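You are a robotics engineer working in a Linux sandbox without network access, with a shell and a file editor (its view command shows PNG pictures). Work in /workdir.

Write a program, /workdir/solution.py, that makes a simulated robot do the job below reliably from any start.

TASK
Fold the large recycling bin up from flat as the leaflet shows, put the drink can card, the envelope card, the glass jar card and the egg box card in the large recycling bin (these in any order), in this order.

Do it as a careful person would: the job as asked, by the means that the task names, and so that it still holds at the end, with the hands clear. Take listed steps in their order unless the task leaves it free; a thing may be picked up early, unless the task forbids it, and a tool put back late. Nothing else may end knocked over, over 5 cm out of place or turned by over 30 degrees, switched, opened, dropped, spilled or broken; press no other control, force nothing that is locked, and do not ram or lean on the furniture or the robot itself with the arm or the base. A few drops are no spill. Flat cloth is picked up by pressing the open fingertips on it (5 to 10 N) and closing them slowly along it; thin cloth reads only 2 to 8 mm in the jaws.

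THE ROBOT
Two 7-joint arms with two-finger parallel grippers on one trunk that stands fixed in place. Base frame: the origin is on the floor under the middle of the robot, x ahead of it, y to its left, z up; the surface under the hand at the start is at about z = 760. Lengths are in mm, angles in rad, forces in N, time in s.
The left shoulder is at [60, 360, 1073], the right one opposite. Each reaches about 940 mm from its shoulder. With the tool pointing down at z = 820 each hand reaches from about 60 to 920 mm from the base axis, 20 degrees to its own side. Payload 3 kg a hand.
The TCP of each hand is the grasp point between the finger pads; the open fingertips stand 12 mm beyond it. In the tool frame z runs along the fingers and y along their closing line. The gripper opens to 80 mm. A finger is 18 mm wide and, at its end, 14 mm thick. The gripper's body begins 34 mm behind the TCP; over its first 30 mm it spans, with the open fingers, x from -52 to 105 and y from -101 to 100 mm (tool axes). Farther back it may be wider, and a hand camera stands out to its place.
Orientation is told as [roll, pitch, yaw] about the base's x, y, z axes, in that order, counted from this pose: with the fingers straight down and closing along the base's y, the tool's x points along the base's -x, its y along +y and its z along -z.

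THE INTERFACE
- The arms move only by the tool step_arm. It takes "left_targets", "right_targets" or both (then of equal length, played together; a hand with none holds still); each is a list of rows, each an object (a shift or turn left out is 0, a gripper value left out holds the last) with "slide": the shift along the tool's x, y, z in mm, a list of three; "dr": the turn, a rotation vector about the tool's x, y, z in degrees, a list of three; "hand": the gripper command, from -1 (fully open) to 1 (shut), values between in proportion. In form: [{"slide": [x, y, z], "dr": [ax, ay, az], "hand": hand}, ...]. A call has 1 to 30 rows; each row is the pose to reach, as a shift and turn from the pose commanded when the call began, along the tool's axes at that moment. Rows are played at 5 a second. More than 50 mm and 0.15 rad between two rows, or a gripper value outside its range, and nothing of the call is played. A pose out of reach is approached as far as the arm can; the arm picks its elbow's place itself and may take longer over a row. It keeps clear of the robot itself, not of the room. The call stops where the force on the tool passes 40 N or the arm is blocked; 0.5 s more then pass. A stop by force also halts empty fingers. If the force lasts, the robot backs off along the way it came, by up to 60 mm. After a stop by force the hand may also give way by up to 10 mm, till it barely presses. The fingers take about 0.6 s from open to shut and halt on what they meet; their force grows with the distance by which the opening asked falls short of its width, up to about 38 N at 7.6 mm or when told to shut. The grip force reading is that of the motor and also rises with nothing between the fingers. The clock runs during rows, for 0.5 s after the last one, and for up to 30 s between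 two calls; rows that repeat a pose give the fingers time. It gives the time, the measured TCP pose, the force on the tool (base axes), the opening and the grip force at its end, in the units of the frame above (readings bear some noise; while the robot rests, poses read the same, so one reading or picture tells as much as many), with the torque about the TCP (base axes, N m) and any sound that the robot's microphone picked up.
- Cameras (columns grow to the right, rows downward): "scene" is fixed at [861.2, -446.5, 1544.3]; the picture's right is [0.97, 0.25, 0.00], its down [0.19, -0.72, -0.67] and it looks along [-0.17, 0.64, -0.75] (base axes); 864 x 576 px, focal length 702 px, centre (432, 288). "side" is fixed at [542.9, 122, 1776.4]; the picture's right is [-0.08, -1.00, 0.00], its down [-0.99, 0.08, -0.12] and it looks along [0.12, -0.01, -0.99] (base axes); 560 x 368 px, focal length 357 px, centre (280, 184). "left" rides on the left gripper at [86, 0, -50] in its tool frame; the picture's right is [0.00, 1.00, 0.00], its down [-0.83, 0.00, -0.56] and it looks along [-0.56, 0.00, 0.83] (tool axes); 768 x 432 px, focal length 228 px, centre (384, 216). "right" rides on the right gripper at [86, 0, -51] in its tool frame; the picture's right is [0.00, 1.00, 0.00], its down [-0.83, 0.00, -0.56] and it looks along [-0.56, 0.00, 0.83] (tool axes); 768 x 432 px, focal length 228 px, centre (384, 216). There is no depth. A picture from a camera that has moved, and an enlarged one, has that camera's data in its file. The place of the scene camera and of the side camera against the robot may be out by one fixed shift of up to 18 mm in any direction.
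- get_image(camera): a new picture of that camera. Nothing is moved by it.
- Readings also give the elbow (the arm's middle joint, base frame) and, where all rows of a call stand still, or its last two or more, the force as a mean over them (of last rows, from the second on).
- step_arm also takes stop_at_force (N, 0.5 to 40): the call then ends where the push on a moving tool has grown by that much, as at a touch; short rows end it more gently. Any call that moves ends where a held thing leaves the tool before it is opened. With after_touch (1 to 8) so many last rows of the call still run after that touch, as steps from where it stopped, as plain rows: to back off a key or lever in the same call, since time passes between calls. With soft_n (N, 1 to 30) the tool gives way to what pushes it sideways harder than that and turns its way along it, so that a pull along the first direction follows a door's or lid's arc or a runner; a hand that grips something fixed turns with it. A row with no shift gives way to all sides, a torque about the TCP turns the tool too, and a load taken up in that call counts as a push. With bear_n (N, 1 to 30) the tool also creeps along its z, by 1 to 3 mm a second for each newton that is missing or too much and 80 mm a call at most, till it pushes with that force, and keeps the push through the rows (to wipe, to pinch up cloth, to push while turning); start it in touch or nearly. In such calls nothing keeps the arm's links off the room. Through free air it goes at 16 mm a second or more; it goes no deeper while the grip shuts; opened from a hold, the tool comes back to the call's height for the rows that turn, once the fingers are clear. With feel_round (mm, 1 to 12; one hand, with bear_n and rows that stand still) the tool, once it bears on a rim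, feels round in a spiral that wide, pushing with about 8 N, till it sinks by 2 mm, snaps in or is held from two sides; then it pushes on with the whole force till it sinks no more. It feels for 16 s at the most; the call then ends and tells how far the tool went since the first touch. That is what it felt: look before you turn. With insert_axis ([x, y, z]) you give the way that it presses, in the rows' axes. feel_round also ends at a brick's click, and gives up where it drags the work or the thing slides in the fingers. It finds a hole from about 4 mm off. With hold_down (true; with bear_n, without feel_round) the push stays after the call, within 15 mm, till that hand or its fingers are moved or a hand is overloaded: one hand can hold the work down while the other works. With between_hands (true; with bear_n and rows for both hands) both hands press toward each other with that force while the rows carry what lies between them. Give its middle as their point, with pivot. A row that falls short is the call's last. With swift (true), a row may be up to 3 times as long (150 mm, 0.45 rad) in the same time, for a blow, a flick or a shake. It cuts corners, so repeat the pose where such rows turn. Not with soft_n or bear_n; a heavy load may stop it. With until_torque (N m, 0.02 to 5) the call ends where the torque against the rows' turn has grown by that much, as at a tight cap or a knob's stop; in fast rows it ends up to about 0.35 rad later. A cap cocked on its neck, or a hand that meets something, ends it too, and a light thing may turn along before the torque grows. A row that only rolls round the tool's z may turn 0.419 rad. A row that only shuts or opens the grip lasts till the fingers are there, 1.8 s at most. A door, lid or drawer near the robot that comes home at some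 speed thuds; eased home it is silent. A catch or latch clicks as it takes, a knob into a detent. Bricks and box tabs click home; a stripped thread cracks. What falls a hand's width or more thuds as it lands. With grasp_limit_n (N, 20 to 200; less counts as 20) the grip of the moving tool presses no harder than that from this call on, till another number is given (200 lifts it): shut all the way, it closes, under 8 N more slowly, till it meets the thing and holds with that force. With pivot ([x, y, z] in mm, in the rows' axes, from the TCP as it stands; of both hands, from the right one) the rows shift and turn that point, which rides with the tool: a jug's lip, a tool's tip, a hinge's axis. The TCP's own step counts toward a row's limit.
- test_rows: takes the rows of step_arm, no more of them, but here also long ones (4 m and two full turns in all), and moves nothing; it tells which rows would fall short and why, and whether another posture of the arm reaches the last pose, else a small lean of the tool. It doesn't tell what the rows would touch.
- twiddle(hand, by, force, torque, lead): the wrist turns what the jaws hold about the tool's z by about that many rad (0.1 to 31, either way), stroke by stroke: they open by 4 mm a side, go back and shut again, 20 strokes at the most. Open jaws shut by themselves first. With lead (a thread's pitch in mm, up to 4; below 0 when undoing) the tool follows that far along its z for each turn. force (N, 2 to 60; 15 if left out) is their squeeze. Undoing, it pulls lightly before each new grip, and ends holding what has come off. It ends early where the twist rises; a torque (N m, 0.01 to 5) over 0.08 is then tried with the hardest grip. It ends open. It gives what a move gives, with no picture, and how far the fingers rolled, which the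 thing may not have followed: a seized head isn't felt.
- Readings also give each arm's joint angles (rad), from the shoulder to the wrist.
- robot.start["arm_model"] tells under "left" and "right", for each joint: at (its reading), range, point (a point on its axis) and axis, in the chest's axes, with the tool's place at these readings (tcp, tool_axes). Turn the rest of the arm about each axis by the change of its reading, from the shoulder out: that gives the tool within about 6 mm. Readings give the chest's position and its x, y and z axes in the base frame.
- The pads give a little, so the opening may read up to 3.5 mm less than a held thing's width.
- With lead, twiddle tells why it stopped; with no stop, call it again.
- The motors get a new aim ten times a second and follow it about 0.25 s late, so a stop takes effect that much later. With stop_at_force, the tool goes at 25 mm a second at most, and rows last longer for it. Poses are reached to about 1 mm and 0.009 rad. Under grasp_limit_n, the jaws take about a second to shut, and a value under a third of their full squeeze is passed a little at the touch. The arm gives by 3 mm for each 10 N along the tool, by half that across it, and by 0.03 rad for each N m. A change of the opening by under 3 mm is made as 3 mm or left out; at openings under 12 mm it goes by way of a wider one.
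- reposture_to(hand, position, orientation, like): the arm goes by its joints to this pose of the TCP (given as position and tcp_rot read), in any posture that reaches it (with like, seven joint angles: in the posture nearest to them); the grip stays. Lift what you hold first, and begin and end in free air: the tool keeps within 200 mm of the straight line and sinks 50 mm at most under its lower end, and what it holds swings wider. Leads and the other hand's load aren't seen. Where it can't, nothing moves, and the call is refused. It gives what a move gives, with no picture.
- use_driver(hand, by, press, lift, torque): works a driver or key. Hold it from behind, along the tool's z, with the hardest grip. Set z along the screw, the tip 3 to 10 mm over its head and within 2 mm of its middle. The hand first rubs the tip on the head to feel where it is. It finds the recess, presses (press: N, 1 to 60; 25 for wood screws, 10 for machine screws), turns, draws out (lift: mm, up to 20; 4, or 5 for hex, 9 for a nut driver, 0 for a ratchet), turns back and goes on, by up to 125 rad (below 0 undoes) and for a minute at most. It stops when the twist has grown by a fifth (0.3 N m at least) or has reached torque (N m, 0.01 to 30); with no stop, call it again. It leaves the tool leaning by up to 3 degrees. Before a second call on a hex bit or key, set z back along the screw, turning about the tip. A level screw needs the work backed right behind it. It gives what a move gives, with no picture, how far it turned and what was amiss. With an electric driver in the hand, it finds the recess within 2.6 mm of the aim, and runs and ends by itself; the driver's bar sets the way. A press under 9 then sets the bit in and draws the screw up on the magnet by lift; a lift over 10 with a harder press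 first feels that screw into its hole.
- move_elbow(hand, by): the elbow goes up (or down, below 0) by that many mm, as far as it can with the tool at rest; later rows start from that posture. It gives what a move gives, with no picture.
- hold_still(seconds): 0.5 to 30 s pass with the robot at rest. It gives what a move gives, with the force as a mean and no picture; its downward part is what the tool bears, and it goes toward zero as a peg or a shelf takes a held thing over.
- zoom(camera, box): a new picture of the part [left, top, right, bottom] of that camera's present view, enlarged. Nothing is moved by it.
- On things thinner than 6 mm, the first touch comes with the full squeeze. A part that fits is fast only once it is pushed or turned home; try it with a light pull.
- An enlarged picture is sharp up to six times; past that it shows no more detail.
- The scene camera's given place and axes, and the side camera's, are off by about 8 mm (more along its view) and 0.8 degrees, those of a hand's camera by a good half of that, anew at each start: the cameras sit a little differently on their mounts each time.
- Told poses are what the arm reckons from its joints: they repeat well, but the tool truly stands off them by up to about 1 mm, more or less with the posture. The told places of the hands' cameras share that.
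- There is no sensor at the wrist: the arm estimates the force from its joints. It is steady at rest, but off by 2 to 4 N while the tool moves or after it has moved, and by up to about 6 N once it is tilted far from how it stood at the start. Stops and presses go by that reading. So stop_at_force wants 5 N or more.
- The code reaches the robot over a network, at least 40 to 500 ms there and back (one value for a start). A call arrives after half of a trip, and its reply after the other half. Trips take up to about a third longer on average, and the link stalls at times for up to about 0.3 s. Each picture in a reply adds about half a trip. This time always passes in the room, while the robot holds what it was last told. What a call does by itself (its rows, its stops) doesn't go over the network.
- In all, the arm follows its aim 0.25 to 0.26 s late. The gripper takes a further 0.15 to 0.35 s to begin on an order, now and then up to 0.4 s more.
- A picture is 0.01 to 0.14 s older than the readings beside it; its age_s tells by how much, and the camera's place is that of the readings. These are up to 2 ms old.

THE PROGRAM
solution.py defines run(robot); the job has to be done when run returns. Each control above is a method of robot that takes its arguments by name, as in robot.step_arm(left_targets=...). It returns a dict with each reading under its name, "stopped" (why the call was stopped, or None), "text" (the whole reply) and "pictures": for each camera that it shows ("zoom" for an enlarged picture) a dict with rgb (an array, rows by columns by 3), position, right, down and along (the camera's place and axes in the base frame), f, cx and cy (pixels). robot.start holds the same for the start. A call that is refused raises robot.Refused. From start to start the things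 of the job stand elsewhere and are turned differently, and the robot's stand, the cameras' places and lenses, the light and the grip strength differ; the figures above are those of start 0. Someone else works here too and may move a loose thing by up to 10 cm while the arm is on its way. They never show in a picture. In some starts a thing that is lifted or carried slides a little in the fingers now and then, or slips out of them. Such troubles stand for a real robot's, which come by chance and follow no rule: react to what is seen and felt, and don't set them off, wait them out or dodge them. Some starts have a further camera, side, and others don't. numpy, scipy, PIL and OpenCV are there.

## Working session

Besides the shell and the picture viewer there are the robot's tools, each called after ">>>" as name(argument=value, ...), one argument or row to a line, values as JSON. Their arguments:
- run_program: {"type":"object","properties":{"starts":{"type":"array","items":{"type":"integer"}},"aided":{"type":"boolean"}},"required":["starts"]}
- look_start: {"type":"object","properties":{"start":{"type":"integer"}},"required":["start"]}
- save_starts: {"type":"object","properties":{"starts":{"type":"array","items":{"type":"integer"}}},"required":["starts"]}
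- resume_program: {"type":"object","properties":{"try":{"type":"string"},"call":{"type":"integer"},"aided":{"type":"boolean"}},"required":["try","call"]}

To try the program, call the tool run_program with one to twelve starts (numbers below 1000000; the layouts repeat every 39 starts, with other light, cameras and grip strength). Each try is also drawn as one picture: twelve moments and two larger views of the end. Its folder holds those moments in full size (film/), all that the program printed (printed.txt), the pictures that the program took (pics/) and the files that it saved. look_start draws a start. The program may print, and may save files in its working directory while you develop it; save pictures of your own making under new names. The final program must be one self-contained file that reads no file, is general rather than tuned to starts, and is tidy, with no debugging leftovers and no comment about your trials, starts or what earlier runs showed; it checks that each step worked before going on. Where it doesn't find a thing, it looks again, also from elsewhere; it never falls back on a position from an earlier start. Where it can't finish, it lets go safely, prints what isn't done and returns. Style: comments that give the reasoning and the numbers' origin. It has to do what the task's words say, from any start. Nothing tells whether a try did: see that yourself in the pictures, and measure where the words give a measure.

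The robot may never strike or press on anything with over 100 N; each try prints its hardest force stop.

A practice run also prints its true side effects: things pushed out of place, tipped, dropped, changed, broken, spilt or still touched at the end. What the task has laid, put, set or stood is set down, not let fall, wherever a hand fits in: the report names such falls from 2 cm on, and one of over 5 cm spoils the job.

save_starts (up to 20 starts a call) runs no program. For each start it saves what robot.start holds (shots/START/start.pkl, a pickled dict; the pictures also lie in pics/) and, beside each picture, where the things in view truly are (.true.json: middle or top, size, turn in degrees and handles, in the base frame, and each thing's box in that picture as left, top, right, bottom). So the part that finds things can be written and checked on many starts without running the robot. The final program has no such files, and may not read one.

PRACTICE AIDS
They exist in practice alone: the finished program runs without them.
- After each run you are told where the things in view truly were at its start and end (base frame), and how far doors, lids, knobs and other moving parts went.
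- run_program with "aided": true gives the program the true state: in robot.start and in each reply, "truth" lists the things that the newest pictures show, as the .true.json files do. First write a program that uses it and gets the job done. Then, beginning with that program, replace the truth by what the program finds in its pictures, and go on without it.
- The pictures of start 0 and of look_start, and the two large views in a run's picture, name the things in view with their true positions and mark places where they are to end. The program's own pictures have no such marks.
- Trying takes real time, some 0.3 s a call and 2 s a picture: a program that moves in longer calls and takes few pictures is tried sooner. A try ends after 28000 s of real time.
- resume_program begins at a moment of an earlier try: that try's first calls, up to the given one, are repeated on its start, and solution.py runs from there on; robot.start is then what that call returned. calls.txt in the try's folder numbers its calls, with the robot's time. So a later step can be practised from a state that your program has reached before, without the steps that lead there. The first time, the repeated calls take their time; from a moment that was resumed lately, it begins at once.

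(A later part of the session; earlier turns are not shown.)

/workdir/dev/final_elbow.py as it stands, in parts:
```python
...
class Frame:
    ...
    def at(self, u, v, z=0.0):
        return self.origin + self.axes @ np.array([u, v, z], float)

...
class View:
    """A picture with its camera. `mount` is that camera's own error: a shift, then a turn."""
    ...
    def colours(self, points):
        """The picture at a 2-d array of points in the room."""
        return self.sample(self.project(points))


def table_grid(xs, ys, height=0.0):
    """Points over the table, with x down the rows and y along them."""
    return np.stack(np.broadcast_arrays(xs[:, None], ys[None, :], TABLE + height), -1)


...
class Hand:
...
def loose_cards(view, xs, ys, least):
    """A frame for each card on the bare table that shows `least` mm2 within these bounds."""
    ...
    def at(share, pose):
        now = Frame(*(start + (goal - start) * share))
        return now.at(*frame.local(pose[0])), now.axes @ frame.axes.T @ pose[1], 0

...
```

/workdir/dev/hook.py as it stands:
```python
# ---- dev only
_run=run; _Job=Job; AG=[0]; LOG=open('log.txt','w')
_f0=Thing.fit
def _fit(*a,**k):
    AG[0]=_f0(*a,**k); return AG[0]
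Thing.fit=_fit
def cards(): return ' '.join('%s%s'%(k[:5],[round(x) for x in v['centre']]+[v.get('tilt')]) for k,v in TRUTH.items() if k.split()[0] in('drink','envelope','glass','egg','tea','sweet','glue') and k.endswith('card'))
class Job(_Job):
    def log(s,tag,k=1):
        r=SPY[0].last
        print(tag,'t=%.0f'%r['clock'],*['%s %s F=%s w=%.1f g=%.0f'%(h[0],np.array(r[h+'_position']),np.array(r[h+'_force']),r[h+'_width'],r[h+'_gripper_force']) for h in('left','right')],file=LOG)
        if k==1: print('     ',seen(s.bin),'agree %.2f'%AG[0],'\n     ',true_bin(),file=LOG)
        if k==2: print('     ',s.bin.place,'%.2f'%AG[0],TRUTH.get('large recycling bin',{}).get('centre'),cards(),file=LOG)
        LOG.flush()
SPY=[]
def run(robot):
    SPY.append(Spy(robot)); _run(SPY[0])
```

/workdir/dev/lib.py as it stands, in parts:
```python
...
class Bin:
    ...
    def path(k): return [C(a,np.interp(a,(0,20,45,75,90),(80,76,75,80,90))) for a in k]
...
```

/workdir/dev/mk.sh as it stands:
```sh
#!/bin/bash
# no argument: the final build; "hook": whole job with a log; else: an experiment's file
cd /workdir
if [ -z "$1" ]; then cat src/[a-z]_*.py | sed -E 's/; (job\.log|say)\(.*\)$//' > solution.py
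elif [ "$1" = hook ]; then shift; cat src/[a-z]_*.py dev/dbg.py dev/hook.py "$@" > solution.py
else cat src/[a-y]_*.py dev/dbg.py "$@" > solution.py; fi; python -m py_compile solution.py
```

>>> run_program(
  starts=[500206,500213,500167,500174,500128,500135,500089,500096],
  aided=true,
)

```text
start 500206: the program ran to its end; ended at 101 s after 59 calls; force stops 0; side effects: none; picture: runs/110_start500206/film.png
truly, at the start (base frame, mm): large recycling bin middle [702.0, 229.0, 762.0], turned -180.0 degrees; drink can card middle [623.0, -121.0, 786.0], turned 19.0 degrees; large recycling bin top [702.0, 225.0, 763.0], turned -180.0 degrees; envelope card middle [710.0, -91.0, 786.0], turned 19.0 degrees; glass jar card middle [627.0, -61.0, 786.0], turned 19.0 degrees; egg box card middle [714.0, -31.0, 786.0], turned 19.0 degrees; tea bag card middle [667.0, -106.0, 786.0], turned 19.0 degrees; glue tube card middle [671.0, -46.0, 786.0], turned 19.0 degrees; card holder middle [680.0, -72.0, 769.0], turned 19.0 degrees; large recycling bin right outer wall middle [597.0, 228.0, 761.0], turned to 0.4 degrees (shut 90.0, open 0.0); large recycling bin right front ear middle [606.0, 306.0, 761.0], turned to 0.1 degrees (shut 90.0, open 0.0); large recycling bin front wall middle [701.0, 309.0, 762.0], turned to -0.0 degrees (shut 90.0, open 0.0); large recycling bin right wall top middle [566.0, 228.0, 761.0], turned to 0.1 degrees (shut 90.0, open 0.0); sweet wrapper card middle [754.0, -77.0, 786.0], turned 19.0 degrees; large recycling bin right inner wall middle [536.0, 228.0, 761.0], turned to 0.1 degrees (shut 90.0, open 0.0); large recycling bin right back ear middle [606.0, 151.0, 761.0], turned to 0.4 degrees (shut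 90.0, open 0.0)
truly, at the end (base frame, mm): large recycling bin middle [565.0, 270.0, 761.0], turned -93.0 degrees; drink can card middle [623.0, -121.0, 786.0], turned 19.0 degrees; large recycling bin top [569.0, 270.0, 762.0], turned -93.0 degrees; envelope card middle [710.0, -91.0, 786.0], turned 19.0 degrees; glass jar card middle [627.0, -61.0, 786.0], turned 19.0 degrees; egg box card middle [714.0, -31.0, 786.0], turned 19.0 degrees; large recycling bin front wall middle [486.0, 274.0, 761.0], turned to 0.4 degrees (shut 90.0, open 0.0); large recycling bin right front ear middle [483.0, 179.0, 761.0], turned to 0.3 degrees (shut 90.0, open 0.0); large recycling bin right outer wall middle [560.0, 166.0, 761.0], turned to 0.0 degrees (shut 90.0, open 0.0); large recycling bin left front ear middle [492.0, 370.0, 761.0], turned to 0.6 degrees (shut 90.0, open 0.0); large recycling bin back wall middle [645.0, 266.0, 761.0], turned to 0.4 degrees (shut 90.0, open 0.0); large recycling bin left outer wall middle [570.0, 375.0, 761.0], turned to 0.0 degrees (shut 90.0, open 0.0); large recycling bin right wall top middle [558.0, 135.0, 761.0], turned to 0.0 degrees (shut 90.0, open 0.0); large recycling bin right back ear middle [638.0, 171.0, 761.0], turned to 0.5 degrees (shut 90.0, open 0.0); large recycling bin left wall top middle [572.0, 405.0, 761.0], turned to -0.0 degrees (shut 90.0, open 0.0); large recycling bin left back ear middle [648.0, 362.0, 761.0], turned to 0.6 degrees (shut 90.0, open 0.0)
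truly, parts that move: large recycling bin right outer wall turns from 90 (shut) to 0 (open) degrees: 0.4 at the start, -0.4 to 0.4 on the way, 0 at the end; large recycling bin right front ear turns from 90 (shut) to 0 (open) degrees: 0.1 at the start, 0.1 to 0.4 on the way, 0.3 at the end; large recycling bin front wall turns from 90 (shut) to 0 (open) degrees: -0 at the start, -0 to 0.6 on the way, 0.4 at the end; large recycling bin right wall top turns from 90 (shut) to 0 (open) degrees: 0.1 at the start, -0.1 to 0.1 on the way, 0 at the end; large recycling bin right inner wall turns from 90 (shut) to 0 (open) degrees: 0.1 at the start, -0.1 to 0.1 on the way, -0 at the end; large recycling bin right back ear turns from 90 (shut) to 0 (open) degrees: 0.4 at the start, 0.4 to 0.5 on the way, 0.5 at the end; large recycling bin back wall turns from 90 (shut) to 0 (open) degrees: -0 at the start, -0 to 0.5 on the way, 0.4 at the end; large recycling bin left front ear turns from 90 (shut) to 0 (open) degrees: -0 at the start, -0 to 0.7 on the way, 0.6 at the end
D172:1.02 d46:0.77 d78:0.85 d20:1.14
board 801.0 {'banana peel card': [[847, 274, -59, 1, 'a'], [802, 273, -71, 0, 'D'], [834, 273, -69, 1, 'D']], 'cracked cup card': [[875, 205, -89, 0, 'D'], [874, 206, -90, 0, 'D']], 'bottle card': [[885, 65, -119, 0, 'D'], [883, 66, -119, 0, 'D']]}

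start 500213: the program ran to its end; ended at 112 s after 57 calls; force stops 0; side effects: none; picture: runs/110_start500213/film.png
truly, at the start (base frame, mm): large recycling bin middle [584.0, 306.0, 762.0], turned -175.0 degrees; drink can card middle [568.0, -230.0, 786.0], turned 55.0 degrees; large recycling bin top [584.0, 302.0, 763.0], turned -175.0 degrees; envelope card middle [621.0, -155.0, 786.0], turned 55.0 degrees; glass jar card middle [536.0, -179.0, 786.0], turned 55.0 degrees; egg box card middle [589.0, -104.0, 786.0], turned 55.0 degrees; tea bag card middle [595.0, -193.0, 786.0], turned 55.0 degrees; glue tube card middle [563.0, -141.0, 786.0], turned 55.0 degrees; card holder middle [585.0, -158.0, 769.0], turned 55.0 degrees; large recycling bin back wall middle [590.0, 227.0, 762.0], turned to -0.0 degrees (shut 90.0, open 0.0); large recycling bin left back ear middle [686.0, 236.0, 763.0], turned to -0.0 degrees (shut 90.0, open 0.0); sweet wrapper card middle [648.0, -118.0, 786.0], turned 55.0 degrees; large recycling bin left outer wall middle [688.0, 315.0, 763.0], turned to 0.9 degrees (shut 90.0, open 0.0); large recycling bin right back ear middle [495.0, 221.0, 761.0], turned to 0.2 degrees (shut 90.0, open 0.0); large recycling bin left wall top middle [719.0, 317.0, 764.0], turned to 0.0 degrees (shut 90.0, open 0.0); banana peel card middle [745.0, 275.0, 762.0], turned -59.0 degrees
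truly, at the end (base frame, mm): large recycling bin middle [524.0, 236.0, 761.0], turned -94.0 degrees; drink can card middle [568.0, -230.0, 786.0], turned 55.0 degrees; large recycling bin top [528.0, 236.0, 762.0], turned -94.0 degrees; envelope card middle [621.0, -155.0, 786.0], turned 55.0 degrees; glass jar card middle [536.0, -179.0, 786.0], turned 55.0 degrees; egg box card middle [589.0, -104.0, 786.0], turned 55.0 degrees; large recycling bin front wall middle [445.0, 241.0, 761.0], turned to 0.1 degrees (shut 90.0, open 0.0); large recycling bin right front ear middle [441.0, 146.0, 761.0], turned to 0.3 degrees (shut 90.0, open 0.0); large recycling bin left front ear middle [453.0, 337.0, 761.0], turned to 0.2 degrees (shut 90.0, open 0.0); large recycling bin right outer wall middle [518.0, 132.0, 761.0], turned to 0.0 degrees (shut 90.0, open 0.0); large recycling bin left outer wall middle [531.0, 341.0, 761.0], turned to 0.0 degrees (shut 90.0, open 0.0); large recycling bin back wall middle [604.0, 231.0, 761.0], turned to 0.2 degrees (shut 90.0, open 0.0); large recycling bin right wall top middle [516.0, 101.0, 761.0], turned to 0.0 degrees (shut 90.0, open 0.0); large recycling bin left wall top middle [533.0, 371.0, 761.0], turned to -0.0 degrees (shut 90.0, open 0.0); large recycling bin right back ear middle [596.0, 136.0, 761.0], turned to 0.6 degrees (shut 90.0, open 0.0); large recycling bin left back ear middle [608.0, 327.0, 761.0], turned to 0.6 degrees (shut 90.0, open 0.0)
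truly, parts that move: large recycling bin back wall turns from 90 (shut) to 0 (open) degrees: -0 at the start, -0 to 0.7 on the way, 0.2 at the end; large recycling bin left back ear turns from 90 (shut) to 0 (open) degrees: -0 at the start, -0 to 0.7 on the way, 0.6 at the end; large recycling bin left outer wall turns from 90 (shut) to 0 (open) degrees: 0.9 at the start, 0 to 2.6 on the way, 0 at the end; large recycling bin right back ear turns from 90 (shut) to 0 (open) degrees: 0.2 at the start, 0.2 to 0.6 on the way, 0.6 at the end; large recycling bin left wall top turns from 90 (shut) to 0 (open) degrees: 0 at the start, 0 to 0.2 on the way, -0 at the end; large recycling bin right outer wall turns from 90 (shut) to 0 (open) degrees: 0.4 at the start, -0.5 to 0.4 on the way, 0 at the end; large recycling bin left inner wall turns from 90 (shut) to 0 (open) degrees: -0 at the start, -0 to 0.3 on the way, 0 at the end; large recycling bin right wall top turns from 90 (shut) to 0 (open) degrees: 0.2 at the start, -0.1 to 0.2 on the way, 0 at the end
D153:0.96 d132:0.62 d103:0.77 d68:0.77 d16:1.16
board 701.0 {'banana peel card': [[745, 275, -59, 1, 'a'], [713, 272, -73, 0, 'D']]}

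start 500167: the program ran to its end; ended at 114 s after 59 calls; force stops 0; side effects: none; picture: runs/110_start500167/film.png
truly, at the start (base frame, mm): large recycling bin middle [702.0, 229.0, 762.0], turned -180.0 degrees; drink can card middle [623.0, -121.0, 786.0], turned 19.0 degrees; large recycling bin top [702.0, 225.0, 763.0], turned -180.0 degrees; envelope card middle [710.0, -91.0, 786.0], turned 19.0 degrees; glass jar card middle [627.0, -61.0, 786.0], turned 19.0 degrees; egg box card middle [714.0, -31.0, 786.0], turned 19.0 degrees; tea bag card middle [667.0, -106.0, 786.0], turned 19.0 degrees; large recycling bin right front ear middle [606.0, 306.0, 761.0], turned to 0.1 degrees (shut 90.0, open 0.0); large recycling bin front wall middle [701.0, 309.0, 762.0], turned to -0.0 degrees (shut 90.0, open 0.0); large recycling bin right outer wall middle [597.0, 228.0, 761.0], turned to 0.4 degrees (shut 90.0, open 0.0); large recycling bin right wall top middle [566.0, 228.0, 761.0], turned to 0.1 degrees (shut 90.0, open 0.0); large recycling bin right inner wall middle [536.0, 228.0, 761.0], turned to 0.1 degrees (shut 90.0, open 0.0); card holder middle [680.0, -72.0, 769.0], turned 19.0 degrees; glue tube card middle [671.0, -46.0, 786.0], turned 19.0 degrees; sweet wrapper card middle [754.0, -77.0, 786.0], turned 19.0 degrees; large recycling bin right back ear middle [606.0, 151.0, 761.0], turned to 0.4 degrees (shut 90.0, open 0.0)
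truly, at the end (base frame, mm): large recycling bin middle [550.0, 257.0, 761.0], turned -93.0 degrees; drink can card middle [623.0, -121.0, 786.0], turned 19.0 degrees; large recycling bin top [554.0, 257.0, 762.0], turned -93.0 degrees; envelope card middle [710.0, -91.0, 786.0], turned 19.0 degrees; glass jar card middle [627.0, -61.0, 786.0], turned 19.0 degrees; egg box card middle [714.0, -31.0, 786.0], turned 19.0 degrees; large recycling bin left back ear middle [632.0, 349.0, 761.0], turned to 0.6 degrees (shut 90.0, open 0.0); large recycling bin left outer wall middle [555.0, 362.0, 761.0], turned to -0.0 degrees (shut 90.0, open 0.0); large recycling bin left wall top middle [556.0, 393.0, 761.0], turned to 0.0 degrees (shut 90.0, open 0.0); large recycling bin back wall middle [630.0, 254.0, 761.0], turned to 0.2 degrees (shut 90.0, open 0.0); large recycling bin left inner wall middle [558.0, 423.0, 761.0], turned to 0.0 degrees (shut 90.0, open 0.0); large recycling bin left front ear middle [477.0, 356.0, 761.0], turned to 0.7 degrees (shut 90.0, open 0.0); large recycling bin front wall middle [470.0, 261.0, 761.0], turned to 0.2 degrees (shut 90.0, open 0.0); large recycling bin right back ear middle [623.0, 158.0, 761.0], turned to 0.2 degrees (shut 90.0, open 0.0); large recycling bin right outer wall middle [545.0, 153.0, 761.0], turned to 0.0 degrees (shut 90.0, open 0.0); large recycling bin right front ear middle [468.0, 165.0, 761.0], turned to 0.3 degrees (shut 90.0, open 0.0)
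truly, parts that move: large recycling bin right front ear turns from 90 (shut) to 0 (open) degrees: 0.1 at the start, 0.1 to 0.4 on the way, 0.3 at the end; large recycling bin front wall turns from 90 (shut) to 0 (open) degrees: -0 at the start, -0 to 0.2 on the way, 0.2 at the end; large recycling bin right outer wall turns from 90 (shut) to 0 (open) degrees: 0.4 at the start, -0.5 to 0.4 on the way, 0 at the end; large recycling bin right wall top turns from 90 (shut) to 0 (open) degrees: 0.1 at the start, -0.1 to 0.1 on the way, -0 at the end; large recycling bin right inner wall turns from 90 (shut) to 0 (open) degrees: 0.1 at the start, -0 to 0.1 on the way, 0 at the end; large recycling bin right back ear turns from 90 (shut) to 0 (open) degrees: 0.4 at the start, 0.2 to 0.5 on the way, 0.2 at the end; large recycling bin left front ear turns from 90 (shut) to 0 (open) degrees: -0 at the start, -0 to 1.1 on the way, 0.7 at the end; large recycling bin back wall turns from 90 (shut) to 0 (open) degrees: -0 at the start, -0 to 0.3 on the way, 0.2 at the end
D172:0.79 D53:0.81 d55:0.88 d76:0.97
board 801.0 {'banana peel card': [[847, 274, -59, 1, 'a'], [801, 274, -66, 0, 'D'], [800, 276, -66, 1, 'D'], [832, 276, -66, 0, 'D']]}

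start 500174: the program ran to its end; ended at 90 s after 51 calls; force stops 0; side effects: none; picture: runs/110_start500174/film.png
truly, at the start (base frame, mm): large recycling bin middle [584.0, 306.0, 762.0], turned -175.0 degrees; drink can card middle [568.0, -230.0, 786.0], turned 55.0 degrees; large recycling bin top [584.0, 302.0, 763.0], turned -175.0 degrees; envelope card middle [621.0, -155.0, 786.0], turned 55.0 degrees; glass jar card middle [536.0, -179.0, 786.0], turned 55.0 degrees; egg box card middle [589.0, -104.0, 786.0], turned 55.0 degrees; tea bag card middle [595.0, -193.0, 786.0], turned 55.0 degrees; glue tube card middle [563.0, -141.0, 786.0], turned 55.0 degrees; card holder middle [585.0, -158.0, 769.0], turned 55.0 degrees; sweet wrapper card middle [648.0, -118.0, 786.0], turned 55.0 degrees; large recycling bin right outer wall middle [480.0, 298.0, 761.0], turned to 0.4 degrees (shut 90.0, open 0.0); large recycling bin right wall top middle [449.0, 295.0, 761.0], turned to 0.2 degrees (shut 90.0, open 0.0); large recycling bin right back ear middle [495.0, 221.0, 761.0], turned to 0.2 degrees (shut 90.0, open 0.0); large recycling bin right front ear middle [482.0, 376.0, 761.0], turned to 0.5 degrees (shut 90.0, open 0.0); large recycling bin back wall middle [590.0, 227.0, 762.0], turned to -0.0 degrees (shut 90.0, open 0.0); large recycling bin front wall middle [577.0, 385.0, 762.0], turned to 0.0 degrees (shut 90.0, open 0.0)
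truly, at the end (base frame, mm): large recycling bin middle [509.0, 235.0, 761.0], turned -92.0 degrees; drink can card middle [568.0, -230.0, 786.0], turned 55.0 degrees; large recycling bin top [513.0, 235.0, 762.0], turned -92.0 degrees; envelope card middle [621.0, -155.0, 786.0], turned 55.0 degrees; glass jar card middle [536.0, -179.0, 786.0], turned 55.0 degrees; egg box card middle [589.0, -104.0, 786.0], turned 55.0 degrees; large recycling bin front wall middle [430.0, 238.0, 761.0], turned to 0.2 degrees (shut 90.0, open 0.0); large recycling bin right front ear middle [429.0, 142.0, 761.0], turned to 0.4 degrees (shut 90.0, open 0.0); large recycling bin left front ear middle [435.0, 333.0, 761.0], turned to 0.4 degrees (shut 90.0, open 0.0); large recycling bin right outer wall middle [506.0, 131.0, 761.0], turned to 0.0 degrees (shut 90.0, open 0.0); large recycling bin left outer wall middle [513.0, 340.0, 761.0], turned to 0.0 degrees (shut 90.0, open 0.0); large recycling bin back wall middle [589.0, 233.0, 761.0], turned to 0.1 degrees (shut 90.0, open 0.0); large recycling bin right wall top middle [505.0, 100.0, 761.0], turned to 0.0 degrees (shut 90.0, open 0.0); large recycling bin left wall top middle [514.0, 371.0, 761.0], turned to 0.0 degrees (shut 90.0, open 0.0); large recycling bin right back ear middle [584.0, 137.0, 761.0], turned to 0.5 degrees (shut 90.0, open 0.0); large recycling bin left back ear middle [590.0, 328.0, 761.0], turned to 0.6 degrees (shut 90.0, open 0.0)
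truly, parts that move: large recycling bin right outer wall turns from 90 (shut) to 0 (open) degrees: 0.4 at the start, -0.1 to 0.4 on the way, 0 at the end; large recycling bin right wall top turns from 90 (shut) to 0 (open) degrees: 0.2 at the start, -0.1 to 0.2 on the way, 0 at the end; large recycling bin right back ear turns from 90 (shut) to 0 (open) degrees: 0.2 at the start, 0.2 to 0.6 on the way, 0.5 at the end; large recycling bin right front ear turns from 90 (shut) to 0 (open) degrees: 0.5 at the start, 0.4 to 0.5 on the way, 0.4 at the end; large recycling bin back wall turns from 90 (shut) to 0 (open) degrees: -0 at the start, -0 to 0.5 on the way, 0.1 at the end; large recycling bin front wall turns from 90 (shut) to 0 (open) degrees: 0 at the start, 0 to 0.5 on the way, 0.2 at the end; large recycling bin right inner wall turns from 90 (shut) to 0 (open) degrees: 0.2 at the start, -0.1 to 0.2 on the way, -0.1 at the end; large recycling bin left back ear turns from 90 (shut) to 0 (open) degrees: -0 at the start, -0 to 0.7 on the way, 0.6 at the end
D153:0.89 d127:0.54 d108:0.82 d77:0.85
board 699.0 {'banana peel card': [[745, 275, -59, 1, 'D'], [708, 269, -68, 1, 'D']]}

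start 500128: the program ran to its end; ended at 102 s after 59 calls; force stops 0; side effects: none; picture: runs/110_start500128/film.png
truly, at the start (base frame, mm): large recycling bin middle [702.0, 229.0, 762.0], turned -180.0 degrees; drink can card middle [623.0, -121.0, 786.0], turned 19.0 degrees; large recycling bin top [702.0, 225.0, 763.0], turned -180.0 degrees; envelope card middle [711.0, -91.0, 786.0], turned 19.0 degrees; glass jar card middle [627.0, -61.0, 786.0], turned 19.0 degrees; egg box card middle [714.0, -31.0, 786.0], turned 19.0 degrees; large recycling bin right front ear middle [606.0, 306.0, 761.0], turned to 0.1 degrees (shut 90.0, open 0.0); large recycling bin right inner wall middle [536.0, 228.0, 761.0], turned to 0.1 degrees (shut 90.0, open 0.0); large recycling bin right wall top middle [566.0, 228.0, 761.0], turned to 0.1 degrees (shut 90.0, open 0.0); tea bag card middle [667.0, -106.0, 786.0], turned 19.0 degrees; large recycling bin right outer wall middle [597.0, 229.0, 761.0], turned to 0.4 degrees (shut 90.0, open 0.0); glue tube card middle [671.0, -46.0, 786.0], turned 19.0 degrees; card holder middle [680.0, -72.0, 769.0], turned 19.0 degrees; large recycling bin front wall middle [701.0, 309.0, 762.0], turned to -0.0 degrees (shut 90.0, open 0.0); large recycling bin right back ear middle [606.0, 151.0, 761.0], turned to 0.4 degrees (shut 90.0, open 0.0); sweet wrapper card middle [754.0, -76.0, 786.0], turned 19.0 degrees
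truly, at the end (base frame, mm): large recycling bin middle [554.0, 268.0, 761.0], turned -93.0 degrees; drink can card middle [623.0, -121.0, 786.0], turned 19.0 degrees; large recycling bin top [558.0, 268.0, 762.0], turned -93.0 degrees; envelope card middle [711.0, -91.0, 786.0], turned 19.0 degrees; glass jar card middle [627.0, -61.0, 786.0], turned 19.0 degrees; egg box card middle [714.0, -31.0, 786.0], turned 19.0 degrees; large recycling bin front wall middle [474.0, 273.0, 761.0], turned to 0.2 degrees (shut 90.0, open 0.0); large recycling bin back wall middle [633.0, 264.0, 761.0], turned to 0.1 degrees (shut 90.0, open 0.0); large recycling bin right outer wall middle [548.0, 164.0, 761.0], turned to 0.0 degrees (shut 90.0, open 0.0); large recycling bin right front ear middle [471.0, 177.0, 761.0], turned to 0.2 degrees (shut 90.0, open 0.0); large recycling bin left outer wall middle [559.0, 373.0, 761.0], turned to 0.0 degrees (shut 90.0, open 0.0); large recycling bin left front ear middle [481.0, 368.0, 761.0], turned to 0.7 degrees (shut 90.0, open 0.0); large recycling bin right wall top middle [546.0, 133.0, 761.0], turned to -0.0 degrees (shut 90.0, open 0.0); large recycling bin right back ear middle [626.0, 169.0, 761.0], turned to 0.4 degrees (shut 90.0, open 0.0); large recycling bin left wall top middle [561.0, 403.0, 761.0], turned to 0.0 degrees (shut 90.0, open 0.0); large recycling bin left back ear middle [637.0, 359.0, 761.0], turned to 0.6 degrees (shut 90.0, open 0.0)
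truly, parts that move: large recycling bin right front ear turns from 90 (shut) to 0 (open) degrees: 0.1 at the start, 0.1 to 0.4 on the way, 0.2 at the end; large recycling bin right inner wall turns from 90 (shut) to 0 (open) degrees: 0.1 at the start, -0.1 to 0.1 on the way, -0 at the end; large recycling bin right wall top turns from 90 (shut) to 0 (open) degrees: 0.1 at the start, -0.1 to 0.1 on the way, -0 at the end; large recycling bin right outer wall turns from 90 (shut) to 0 (open) degrees: 0.4 at the start, -0.1 to 0.4 on the way, 0 at the end; large recycling bin front wall turns from 90 (shut) to 0 (open) degrees: -0 at the start, -0 to 0.3 on the way, 0.2 at the end; large recycling bin right back ear turns from 90 (shut) to 0 (open) degrees: 0.4 at the start, 0.4 to 0.5 on the way, 0.4 at the end; large recycling bin back wall turns from 90 (shut) to 0 (open) degrees: -0 at the start, -0 to 0.2 on the way, 0.1 at the end; large recycling bin left back ear turns from 90 (shut) to 0 (open) degrees: -0 at the start, -0 to 0.8 on the way, 0.6 at the end
D171:0.98 d40:0.63 d83:0.75 d26:0.57
board 801.0 {'banana peel card': [[847, 274, -59, 1, 'a'], [794, 273, -80, 1, 'D'], [793, 273, -78, 1, 'D'], [825, 273, -78, 1, 'D'], [826, 269, -77, 0, 'D']], 'light bulb card': [[841, 134, -54, 0, 'a'], [842, 132, -54, 0, 'D']], 'cracked cup card': [[875, 205, -89, 0, 'D'], [876, 203, -89, 0, 'D']], 'toothbrush card': [[935, 145, -99, 0, 'D'], [936, 143, -99, 0, 'D']], 'bottle card': [[885, 65, -119, 0, 'D'], [886, 63, -119, 0, 'D']]}

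start 500135: the program ran to its end; ended at 111 s after 65 calls; force stops 0; side effects: none; picture: runs/110_start500135/film.png
truly, at the start (base frame, mm): large recycling bin middle [584.0, 306.0, 762.0], turned -175.0 degrees; drink can card middle [568.0, -230.0, 786.0], turned 55.0 degrees; large recycling bin top [584.0, 302.0, 763.0], turned -175.0 degrees; envelope card middle [621.0, -155.0, 786.0], turned 55.0 degrees; glass jar card middle [536.0, -179.0, 786.0], turned 55.0 degrees; egg box card middle [589.0, -104.0, 786.0], turned 55.0 degrees; glue tube card middle [563.0, -141.0, 786.0], turned 55.0 degrees; tea bag card middle [595.0, -193.0, 786.0], turned 55.0 degrees; card holder middle [585.0, -158.0, 769.0], turned 55.0 degrees; sweet wrapper card middle [648.0, -118.0, 786.0], turned 55.0 degrees; large recycling bin back wall middle [590.0, 227.0, 762.0], turned to -0.0 degrees (shut 90.0, open 0.0); large recycling bin right outer wall middle [480.0, 298.0, 761.0], turned to 0.4 degrees (shut 90.0, open 0.0); large recycling bin front wall middle [577.0, 385.0, 762.0], turned to 0.0 degrees (shut 90.0, open 0.0); large recycling bin right back ear middle [495.0, 221.0, 761.0], turned to 0.2 degrees (shut 90.0, open 0.0); large recycling bin left outer wall middle [688.0, 315.0, 763.0], turned to 0.9 degrees (shut 90.0, open 0.0); large recycling bin right wall top middle [449.0, 295.0, 761.0], turned to 0.2 degrees (shut 90.0, open 0.0)
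truly, at the end (base frame, mm): large recycling bin middle [522.0, 229.0, 761.0], turned -89.0 degrees; drink can card middle [568.0, -230.0, 786.0], turned 55.0 degrees; large recycling bin top [526.0, 229.0, 762.0], turned -89.0 degrees; envelope card middle [621.0, -155.0, 786.0], turned 55.0 degrees; glass jar card middle [536.0, -179.0, 786.0], turned 55.0 degrees; egg box card middle [589.0, -104.0, 786.0], turned 55.0 degrees; large recycling bin front wall middle [443.0, 228.0, 761.0], turned to 0.2 degrees (shut 90.0, open 0.0); large recycling bin left front ear middle [444.0, 324.0, 761.0], turned to 0.3 degrees (shut 90.0, open 0.0); large recycling bin right front ear middle [446.0, 133.0, 761.0], turned to 0.5 degrees (shut 90.0, open 0.0); large recycling bin left outer wall middle [521.0, 334.0, 761.0], turned to 0.0 degrees (shut 90.0, open 0.0); large recycling bin right outer wall middle [524.0, 125.0, 761.0], turned to 0.0 degrees (shut 90.0, open 0.0); large recycling bin back wall middle [602.0, 230.0, 761.0], turned to 0.2 degrees (shut 90.0, open 0.0); large recycling bin left wall top middle [521.0, 365.0, 761.0], turned to -0.0 degrees (shut 90.0, open 0.0); large recycling bin right wall top middle [524.0, 94.0, 761.0], turned to 0.0 degrees (shut 90.0, open 0.0); large recycling bin left back ear middle [599.0, 326.0, 761.0], turned to 0.6 degrees (shut 90.0, open 0.0); large recycling bin right back ear middle [601.0, 135.0, 761.0], turned to 0.3 degrees (shut 90.0, open 0.0)
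truly, parts that move: large recycling bin back wall turns from 90 (shut) to 0 (open) degrees: -0 at the start, -0 to 0.4 on the way, 0.2 at the end; large recycling bin right outer wall turns from 90 (shut) to 0 (open) degrees: 0.4 at the start, -0.4 to 0.4 on the way, 0 at the end; large recycling bin front wall turns from 90 (shut) to 0 (open) degrees: 0 at the start, 0 to 0.3 on the way, 0.2 at the end; large recycling bin right back ear turns from 90 (shut) to 0 (open) degrees: 0.2 at the start, 0.2 to 0.3 on the way, 0.3 at the end; large recycling bin left outer wall turns from 90 (shut) to 0 (open) degrees: 0.9 at the start, 0 to 2.6 on the way, 0 at the end; large recycling bin right wall top turns from 90 (shut) to 0 (open) degrees: 0.2 at the start, -0.1 to 0.2 on the way, 0 at the end; large recycling bin right front ear turns from 90 (shut) to 0 (open) degrees: 0.5 at the start, 0.4 to 0.6 on the way, 0.5 at the end; large recycling bin left back ear turns from 90 (shut) to 0 (open) degrees: -0 at the start, -0 to 0.7 on the way, 0.6 at the end
D153:0.78 D36:0.65 d130:0.82 d83:0.96 d54:1.02
board 700.0 {'banana peel card': [[745, 275, -59, 1, 'D'], [702, 270, -78, 0, 'D'], [701, 272, -78, 0, 'D'], [733, 272, -78, 0, 'D']]}

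start 500089: the program ran to its end; ended at 102 s after 51 calls; force stops 0; side effects: none; picture: runs/110_start500089/film.png
truly, at the start (base frame, mm): large recycling bin middle [702.0, 229.0, 762.0], turned -180.0 degrees; drink can card middle [623.0, -121.0, 786.0], turned 19.0 degrees; large recycling bin top [702.0, 225.0, 763.0], turned -180.0 degrees; envelope card middle [710.0, -91.0, 786.0], turned 19.0 degrees; glass jar card middle [627.0, -61.0, 786.0], turned 19.0 degrees; egg box card middle [714.0, -31.0, 786.0], turned 19.0 degrees; large recycling bin right outer wall middle [597.0, 228.0, 761.0], turned to 0.4 degrees (shut 90.0, open 0.0); large recycling bin right front ear middle [606.0, 306.0, 761.0], turned to 0.1 degrees (shut 90.0, open 0.0); large recycling bin right wall top middle [566.0, 228.0, 761.0], turned to 0.1 degrees (shut 90.0, open 0.0); large recycling bin right inner wall middle [536.0, 228.0, 761.0], turned to 0.1 degrees (shut 90.0, open 0.0); large recycling bin front wall middle [701.0, 309.0, 762.0], turned to -0.0 degrees (shut 90.0, open 0.0); large recycling bin right back ear middle [606.0, 151.0, 761.0], turned to 0.4 degrees (shut 90.0, open 0.0); tea bag card middle [667.0, -106.0, 786.0], turned 19.0 degrees; large recycling bin back wall middle [702.0, 149.0, 762.0], turned to -0.0 degrees (shut 90.0, open 0.0); glue tube card middle [671.0, -46.0, 786.0], turned 19.0 degrees; card holder middle [680.0, -72.0, 769.0], turned 19.0 degrees
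truly, at the end (base frame, mm): large recycling bin middle [563.0, 264.0, 761.0], turned -93.0 degrees; drink can card middle [623.0, -121.0, 786.0], turned 19.0 degrees; large recycling bin top [567.0, 264.0, 762.0], turned -93.0 degrees; envelope card middle [710.0, -91.0, 786.0], turned 19.0 degrees; glass jar card middle [627.0, -61.0, 786.0], turned 19.0 degrees; egg box card middle [714.0, -31.0, 786.0], turned 19.0 degrees; large recycling bin front wall middle [484.0, 268.0, 761.0], turned to 0.2 degrees (shut 90.0, open 0.0); large recycling bin right outer wall middle [559.0, 160.0, 761.0], turned to 0.0 degrees (shut 90.0, open 0.0); large recycling bin right front ear middle [481.0, 172.0, 761.0], turned to 0.3 degrees (shut 90.0, open 0.0); large recycling bin back wall middle [643.0, 260.0, 761.0], turned to 0.2 degrees (shut 90.0, open 0.0); large recycling bin left front ear middle [490.0, 363.0, 761.0], turned to 0.8 degrees (shut 90.0, open 0.0); large recycling bin left outer wall middle [568.0, 368.0, 761.0], turned to 0.0 degrees (shut 90.0, open 0.0); large recycling bin right wall top middle [557.0, 129.0, 761.0], turned to 0.0 degrees (shut 90.0, open 0.0); large recycling bin right back ear middle [637.0, 165.0, 761.0], turned to 0.4 degrees (shut 90.0, open 0.0); large recycling bin left wall top middle [570.0, 399.0, 761.0], turned to -0.0 degrees (shut 90.0, open 0.0); large recycling bin left back ear middle [646.0, 356.0, 761.0], turned to 0.4 degrees (shut 90.0, open 0.0)
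truly, parts that move: large recycling bin right outer wall turns from 90 (shut) to 0 (open) degrees: 0.4 at the start, -0.1 to 0.4 on the way, 0 at the end; large recycling bin right front ear turns from 90 (shut) to 0 (open) degrees: 0.1 at the start, 0.1 to 0.4 on the way, 0.3 at the end; large recycling bin right wall top turns from 90 (shut) to 0 (open) degrees: 0.1 at the start, -0.2 to 0.1 on the way, 0 at the end; large recycling bin right inner wall turns from 90 (shut) to 0 (open) degrees: 0.1 at the start, -0.1 to 0.1 on the way, -0 at the end; large recycling bin front wall turns from 90 (shut) to 0 (open) degrees: -0 at the start, -0 to 0.2 on the way, 0.2 at the end; large recycling bin right back ear turns from 90 (shut) to 0 (open) degrees: 0.4 at the start, 0.4 to 0.5 on the way, 0.4 at the end; large recycling bin back wall turns from 90 (shut) to 0 (open) degrees: -0 at the start, -0 to 0.2 on the way, 0.2 at the end; large recycling bin left front ear turns from 90 (shut) to 0 (open) degrees: -0 at the start, -0 to 0.8 on the way, 0.8 at the end
D172:0.95 d37:0.92 d73:1.11 d18:0.78
board 800.0 {'banana peel card': [[847, 274, -59, 1, 'a'], [810, 273, -72, 0, 'D']]}

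start 500096: the program ran to its end; ended at 94 s after 51 calls; force stops 0; side effects: none; picture: runs/110_start500096/film.png
truly, at the start (base frame, mm): large recycling bin middle [584.0, 306.0, 762.0], turned -175.0 degrees; drink can card middle [568.0, -230.0, 786.0], turned 55.0 degrees; large recycling bin top [584.0, 302.0, 763.0], turned -175.0 degrees; envelope card middle [621.0, -155.0, 786.0], turned 55.0 degrees; glass jar card middle [536.0, -179.0, 786.0], turned 55.0 degrees; egg box card middle [589.0, -104.0, 786.0], turned 55.0 degrees; tea bag card middle [595.0, -193.0, 786.0], turned 55.0 degrees; glue tube card middle [563.0, -141.0, 786.0], turned 55.0 degrees; card holder middle [585.0, -158.0, 769.0], turned 55.0 degrees; sweet wrapper card middle [648.0, -118.0, 786.0], turned 55.0 degrees; large recycling bin right wall top middle [449.0, 295.0, 761.0], turned to 0.2 degrees (shut 90.0, open 0.0); large recycling bin right outer wall middle [480.0, 298.0, 761.0], turned to 0.4 degrees (shut 90.0, open 0.0); large recycling bin right inner wall middle [419.0, 293.0, 761.0], turned to 0.2 degrees (shut 90.0, open 0.0); large recycling bin right back ear middle [495.0, 221.0, 761.0], turned to 0.2 degrees (shut 90.0, open 0.0); large recycling bin right front ear middle [482.0, 376.0, 761.0], turned to 0.5 degrees (shut 90.0, open 0.0); large recycling bin back wall middle [590.0, 227.0, 762.0], turned to -0.0 degrees (shut 90.0, open 0.0)
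truly, at the end (base frame, mm): large recycling bin middle [516.0, 231.0, 761.0], turned -93.0 degrees; drink can card middle [568.0, -230.0, 786.0], turned 55.0 degrees; large recycling bin top [520.0, 231.0, 762.0], turned -93.0 degrees; envelope card middle [621.0, -155.0, 786.0], turned 55.0 degrees; glass jar card middle [536.0, -179.0, 786.0], turned 55.0 degrees; egg box card middle [589.0, -104.0, 786.0], turned 55.0 degrees; large recycling bin front wall middle [437.0, 235.0, 761.0], turned to 0.2 degrees (shut 90.0, open 0.0); large recycling bin right front ear middle [433.0, 140.0, 761.0], turned to 0.4 degrees (shut 90.0, open 0.0); large recycling bin left front ear middle [444.0, 330.0, 761.0], turned to 0.3 degrees (shut 90.0, open 0.0); large recycling bin right outer wall middle [511.0, 126.0, 761.0], turned to 0.0 degrees (shut 90.0, open 0.0); large recycling bin left outer wall middle [522.0, 335.0, 761.0], turned to 0.0 degrees (shut 90.0, open 0.0); large recycling bin back wall middle [596.0, 227.0, 761.0], turned to 0.3 degrees (shut 90.0, open 0.0); large recycling bin right wall top middle [509.0, 96.0, 761.0], turned to 0.0 degrees (shut 90.0, open 0.0); large recycling bin left wall top middle [524.0, 366.0, 761.0], turned to -0.0 degrees (shut 90.0, open 0.0); large recycling bin right back ear middle [589.0, 131.0, 761.0], turned to 0.3 degrees (shut 90.0, open 0.0); large recycling bin left back ear middle [599.0, 322.0, 761.0], turned to 0.5 degrees (shut 90.0, open 0.0)
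truly, parts that move: large recycling bin right wall top turns from 90 (shut) to 0 (open) degrees: 0.2 at the start, -0.1 to 0.2 on the way, 0 at the end; large recycling bin right outer wall turns from 90 (shut) to 0 (open) degrees: 0.4 at the start, -0.5 to 0.4 on the way, 0 at the end; large recycling bin right inner wall turns from 90 (shut) to 0 (open) degrees: 0.2 at the start, -0.1 to 0.2 on the way, -0 at the end; large recycling bin right back ear turns from 90 (shut) to 0 (open) degrees: 0.2 at the start, 0.2 to 0.4 on the way, 0.3 at the end; large recycling bin right front ear turns from 90 (shut) to 0 (open) degrees: 0.5 at the start, 0.4 to 0.5 on the way, 0.4 at the end; large recycling bin back wall turns from 90 (shut) to 0 (open) degrees: -0 at the start, -0 to 0.6 on the way, 0.3 at the end; large recycling bin front wall turns from 90 (shut) to 0 (open) degrees: 0 at the start, 0 to 0.2 on the way, 0.2 at the end; large recycling bin left back ear turns from 90 (shut) to 0 (open) degrees: -0 at the start, -0 to 0.6 on the way, 0.5 at the end
D153:0.92 d127:0.71 d87:0.88 d73:0.93
board 700.0 {'banana peel card': [[745, 275, -59, 1, 'D'], [745, 273, -61, 2, 'D'], [711, 267, -79, 0, 'D']]}
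```

```bash
cd /workdir && cp dev/final_elbow.py solution.py
```

```text
(no output)
```

```bash
cd /workdir && rm -r src && cp -r dev/src_104 src && dev/mk.sh && cmp solution.py dev/final_elbow.py && sed -n 26,44p runs/109_start500206/calls.txt; cat > dev/t5.py <<'EOF'
import sys, json, numpy as np, cv2
sys.path.insert(0,'/workdir')
import solution as S
from PIL import Image
def load(p):
    d=json.load(open(p+'.json')); d['rgb']=np.array(Image.open(p+'.png').convert('RGB')); return S.View(d,np.zeros(6))
run,n,board,y=sys.argv[1],sys.argv[2],float(sys.argv[3]),float(sys.argv[4])
v=load(f'runs/{run}/pics/{n}_left')
xs, ys = board + np.arange(-90, -4), y + np.arange(-180, 180)
cards=S.loose_cards(v,xs,ys,80)
for c in cards: print(c.origin.round(1), np.degrees(np.arctan2(c.u[1],c.u[0])).round(1))
X,Y=board+np.arange(50,-70,-0.25),y+np.arange(100,-100,-0.25)
im=v.colours(S.table_grid(X,Y,3)).astype(np.uint8).copy()
for c in cards:
    P=np.array([c.at(*k*15) for k in S.CORNERS]); cv2.polylines(im,[np.round(np.c_[(Y[0]-P[:,1])*4,(X[0]-P[:,0])*4]).astype(np.int32)],True,(255,0,0),1)
Image.fromarray(im).save('dev/t5.png')
EOF
python3 dev/t5.py 109_start500206 029 802 229
```

```text
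26 37.2 s step_arm
27 39.0 s step_arm
28 39.8 s step_arm
29 41.5 s step_arm
30 45.4 s step_arm
31 47.8 s step_arm
32 50.2 s step_arm
33 51.1 s step_arm
34 52.5 s step_arm
35 52.6 s get_image
36 55.5 s step_arm
37 57.9 s step_arm
38 64.5 s step_arm
39 65.5 s step_arm
40 67.2 s step_arm
41 68.8 s step_arm
42 68.9 s get_image
43 71.8 s step_arm
44 74.3 s step_arm
[795.2 265.7 760. ] 9.0
```

View /workdir/dev/t5.png

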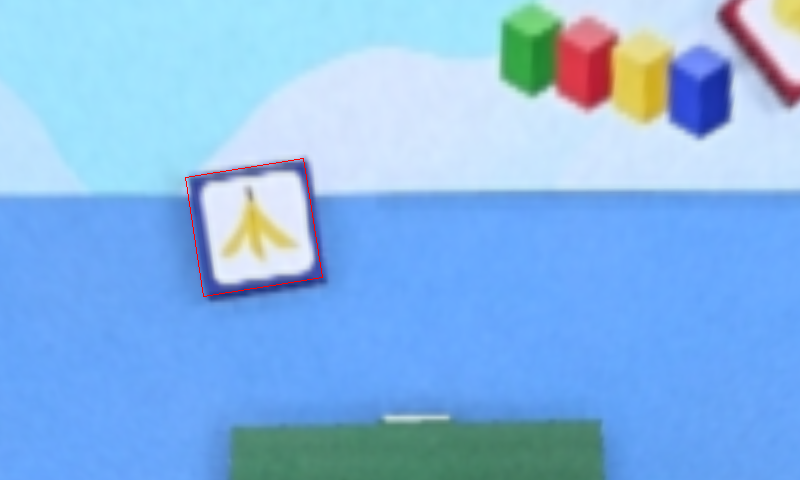

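```bash
cd /workdir && md5sum solution.py dev/final_elbow.py && wc -l solution.py && ls runs | tail -5 && grep -n "open(\|truth\|imwrite\|\.save(" solution.py | head
```

```text
5628216a243f9c4561fee39e4b970981  solution.py
5628216a243f9c4561fee39e4b970981  dev/final_elbow.py
1439 solution.py
110_start500135
110_start500167
110_start500174
110_start500206
110_start500213
```

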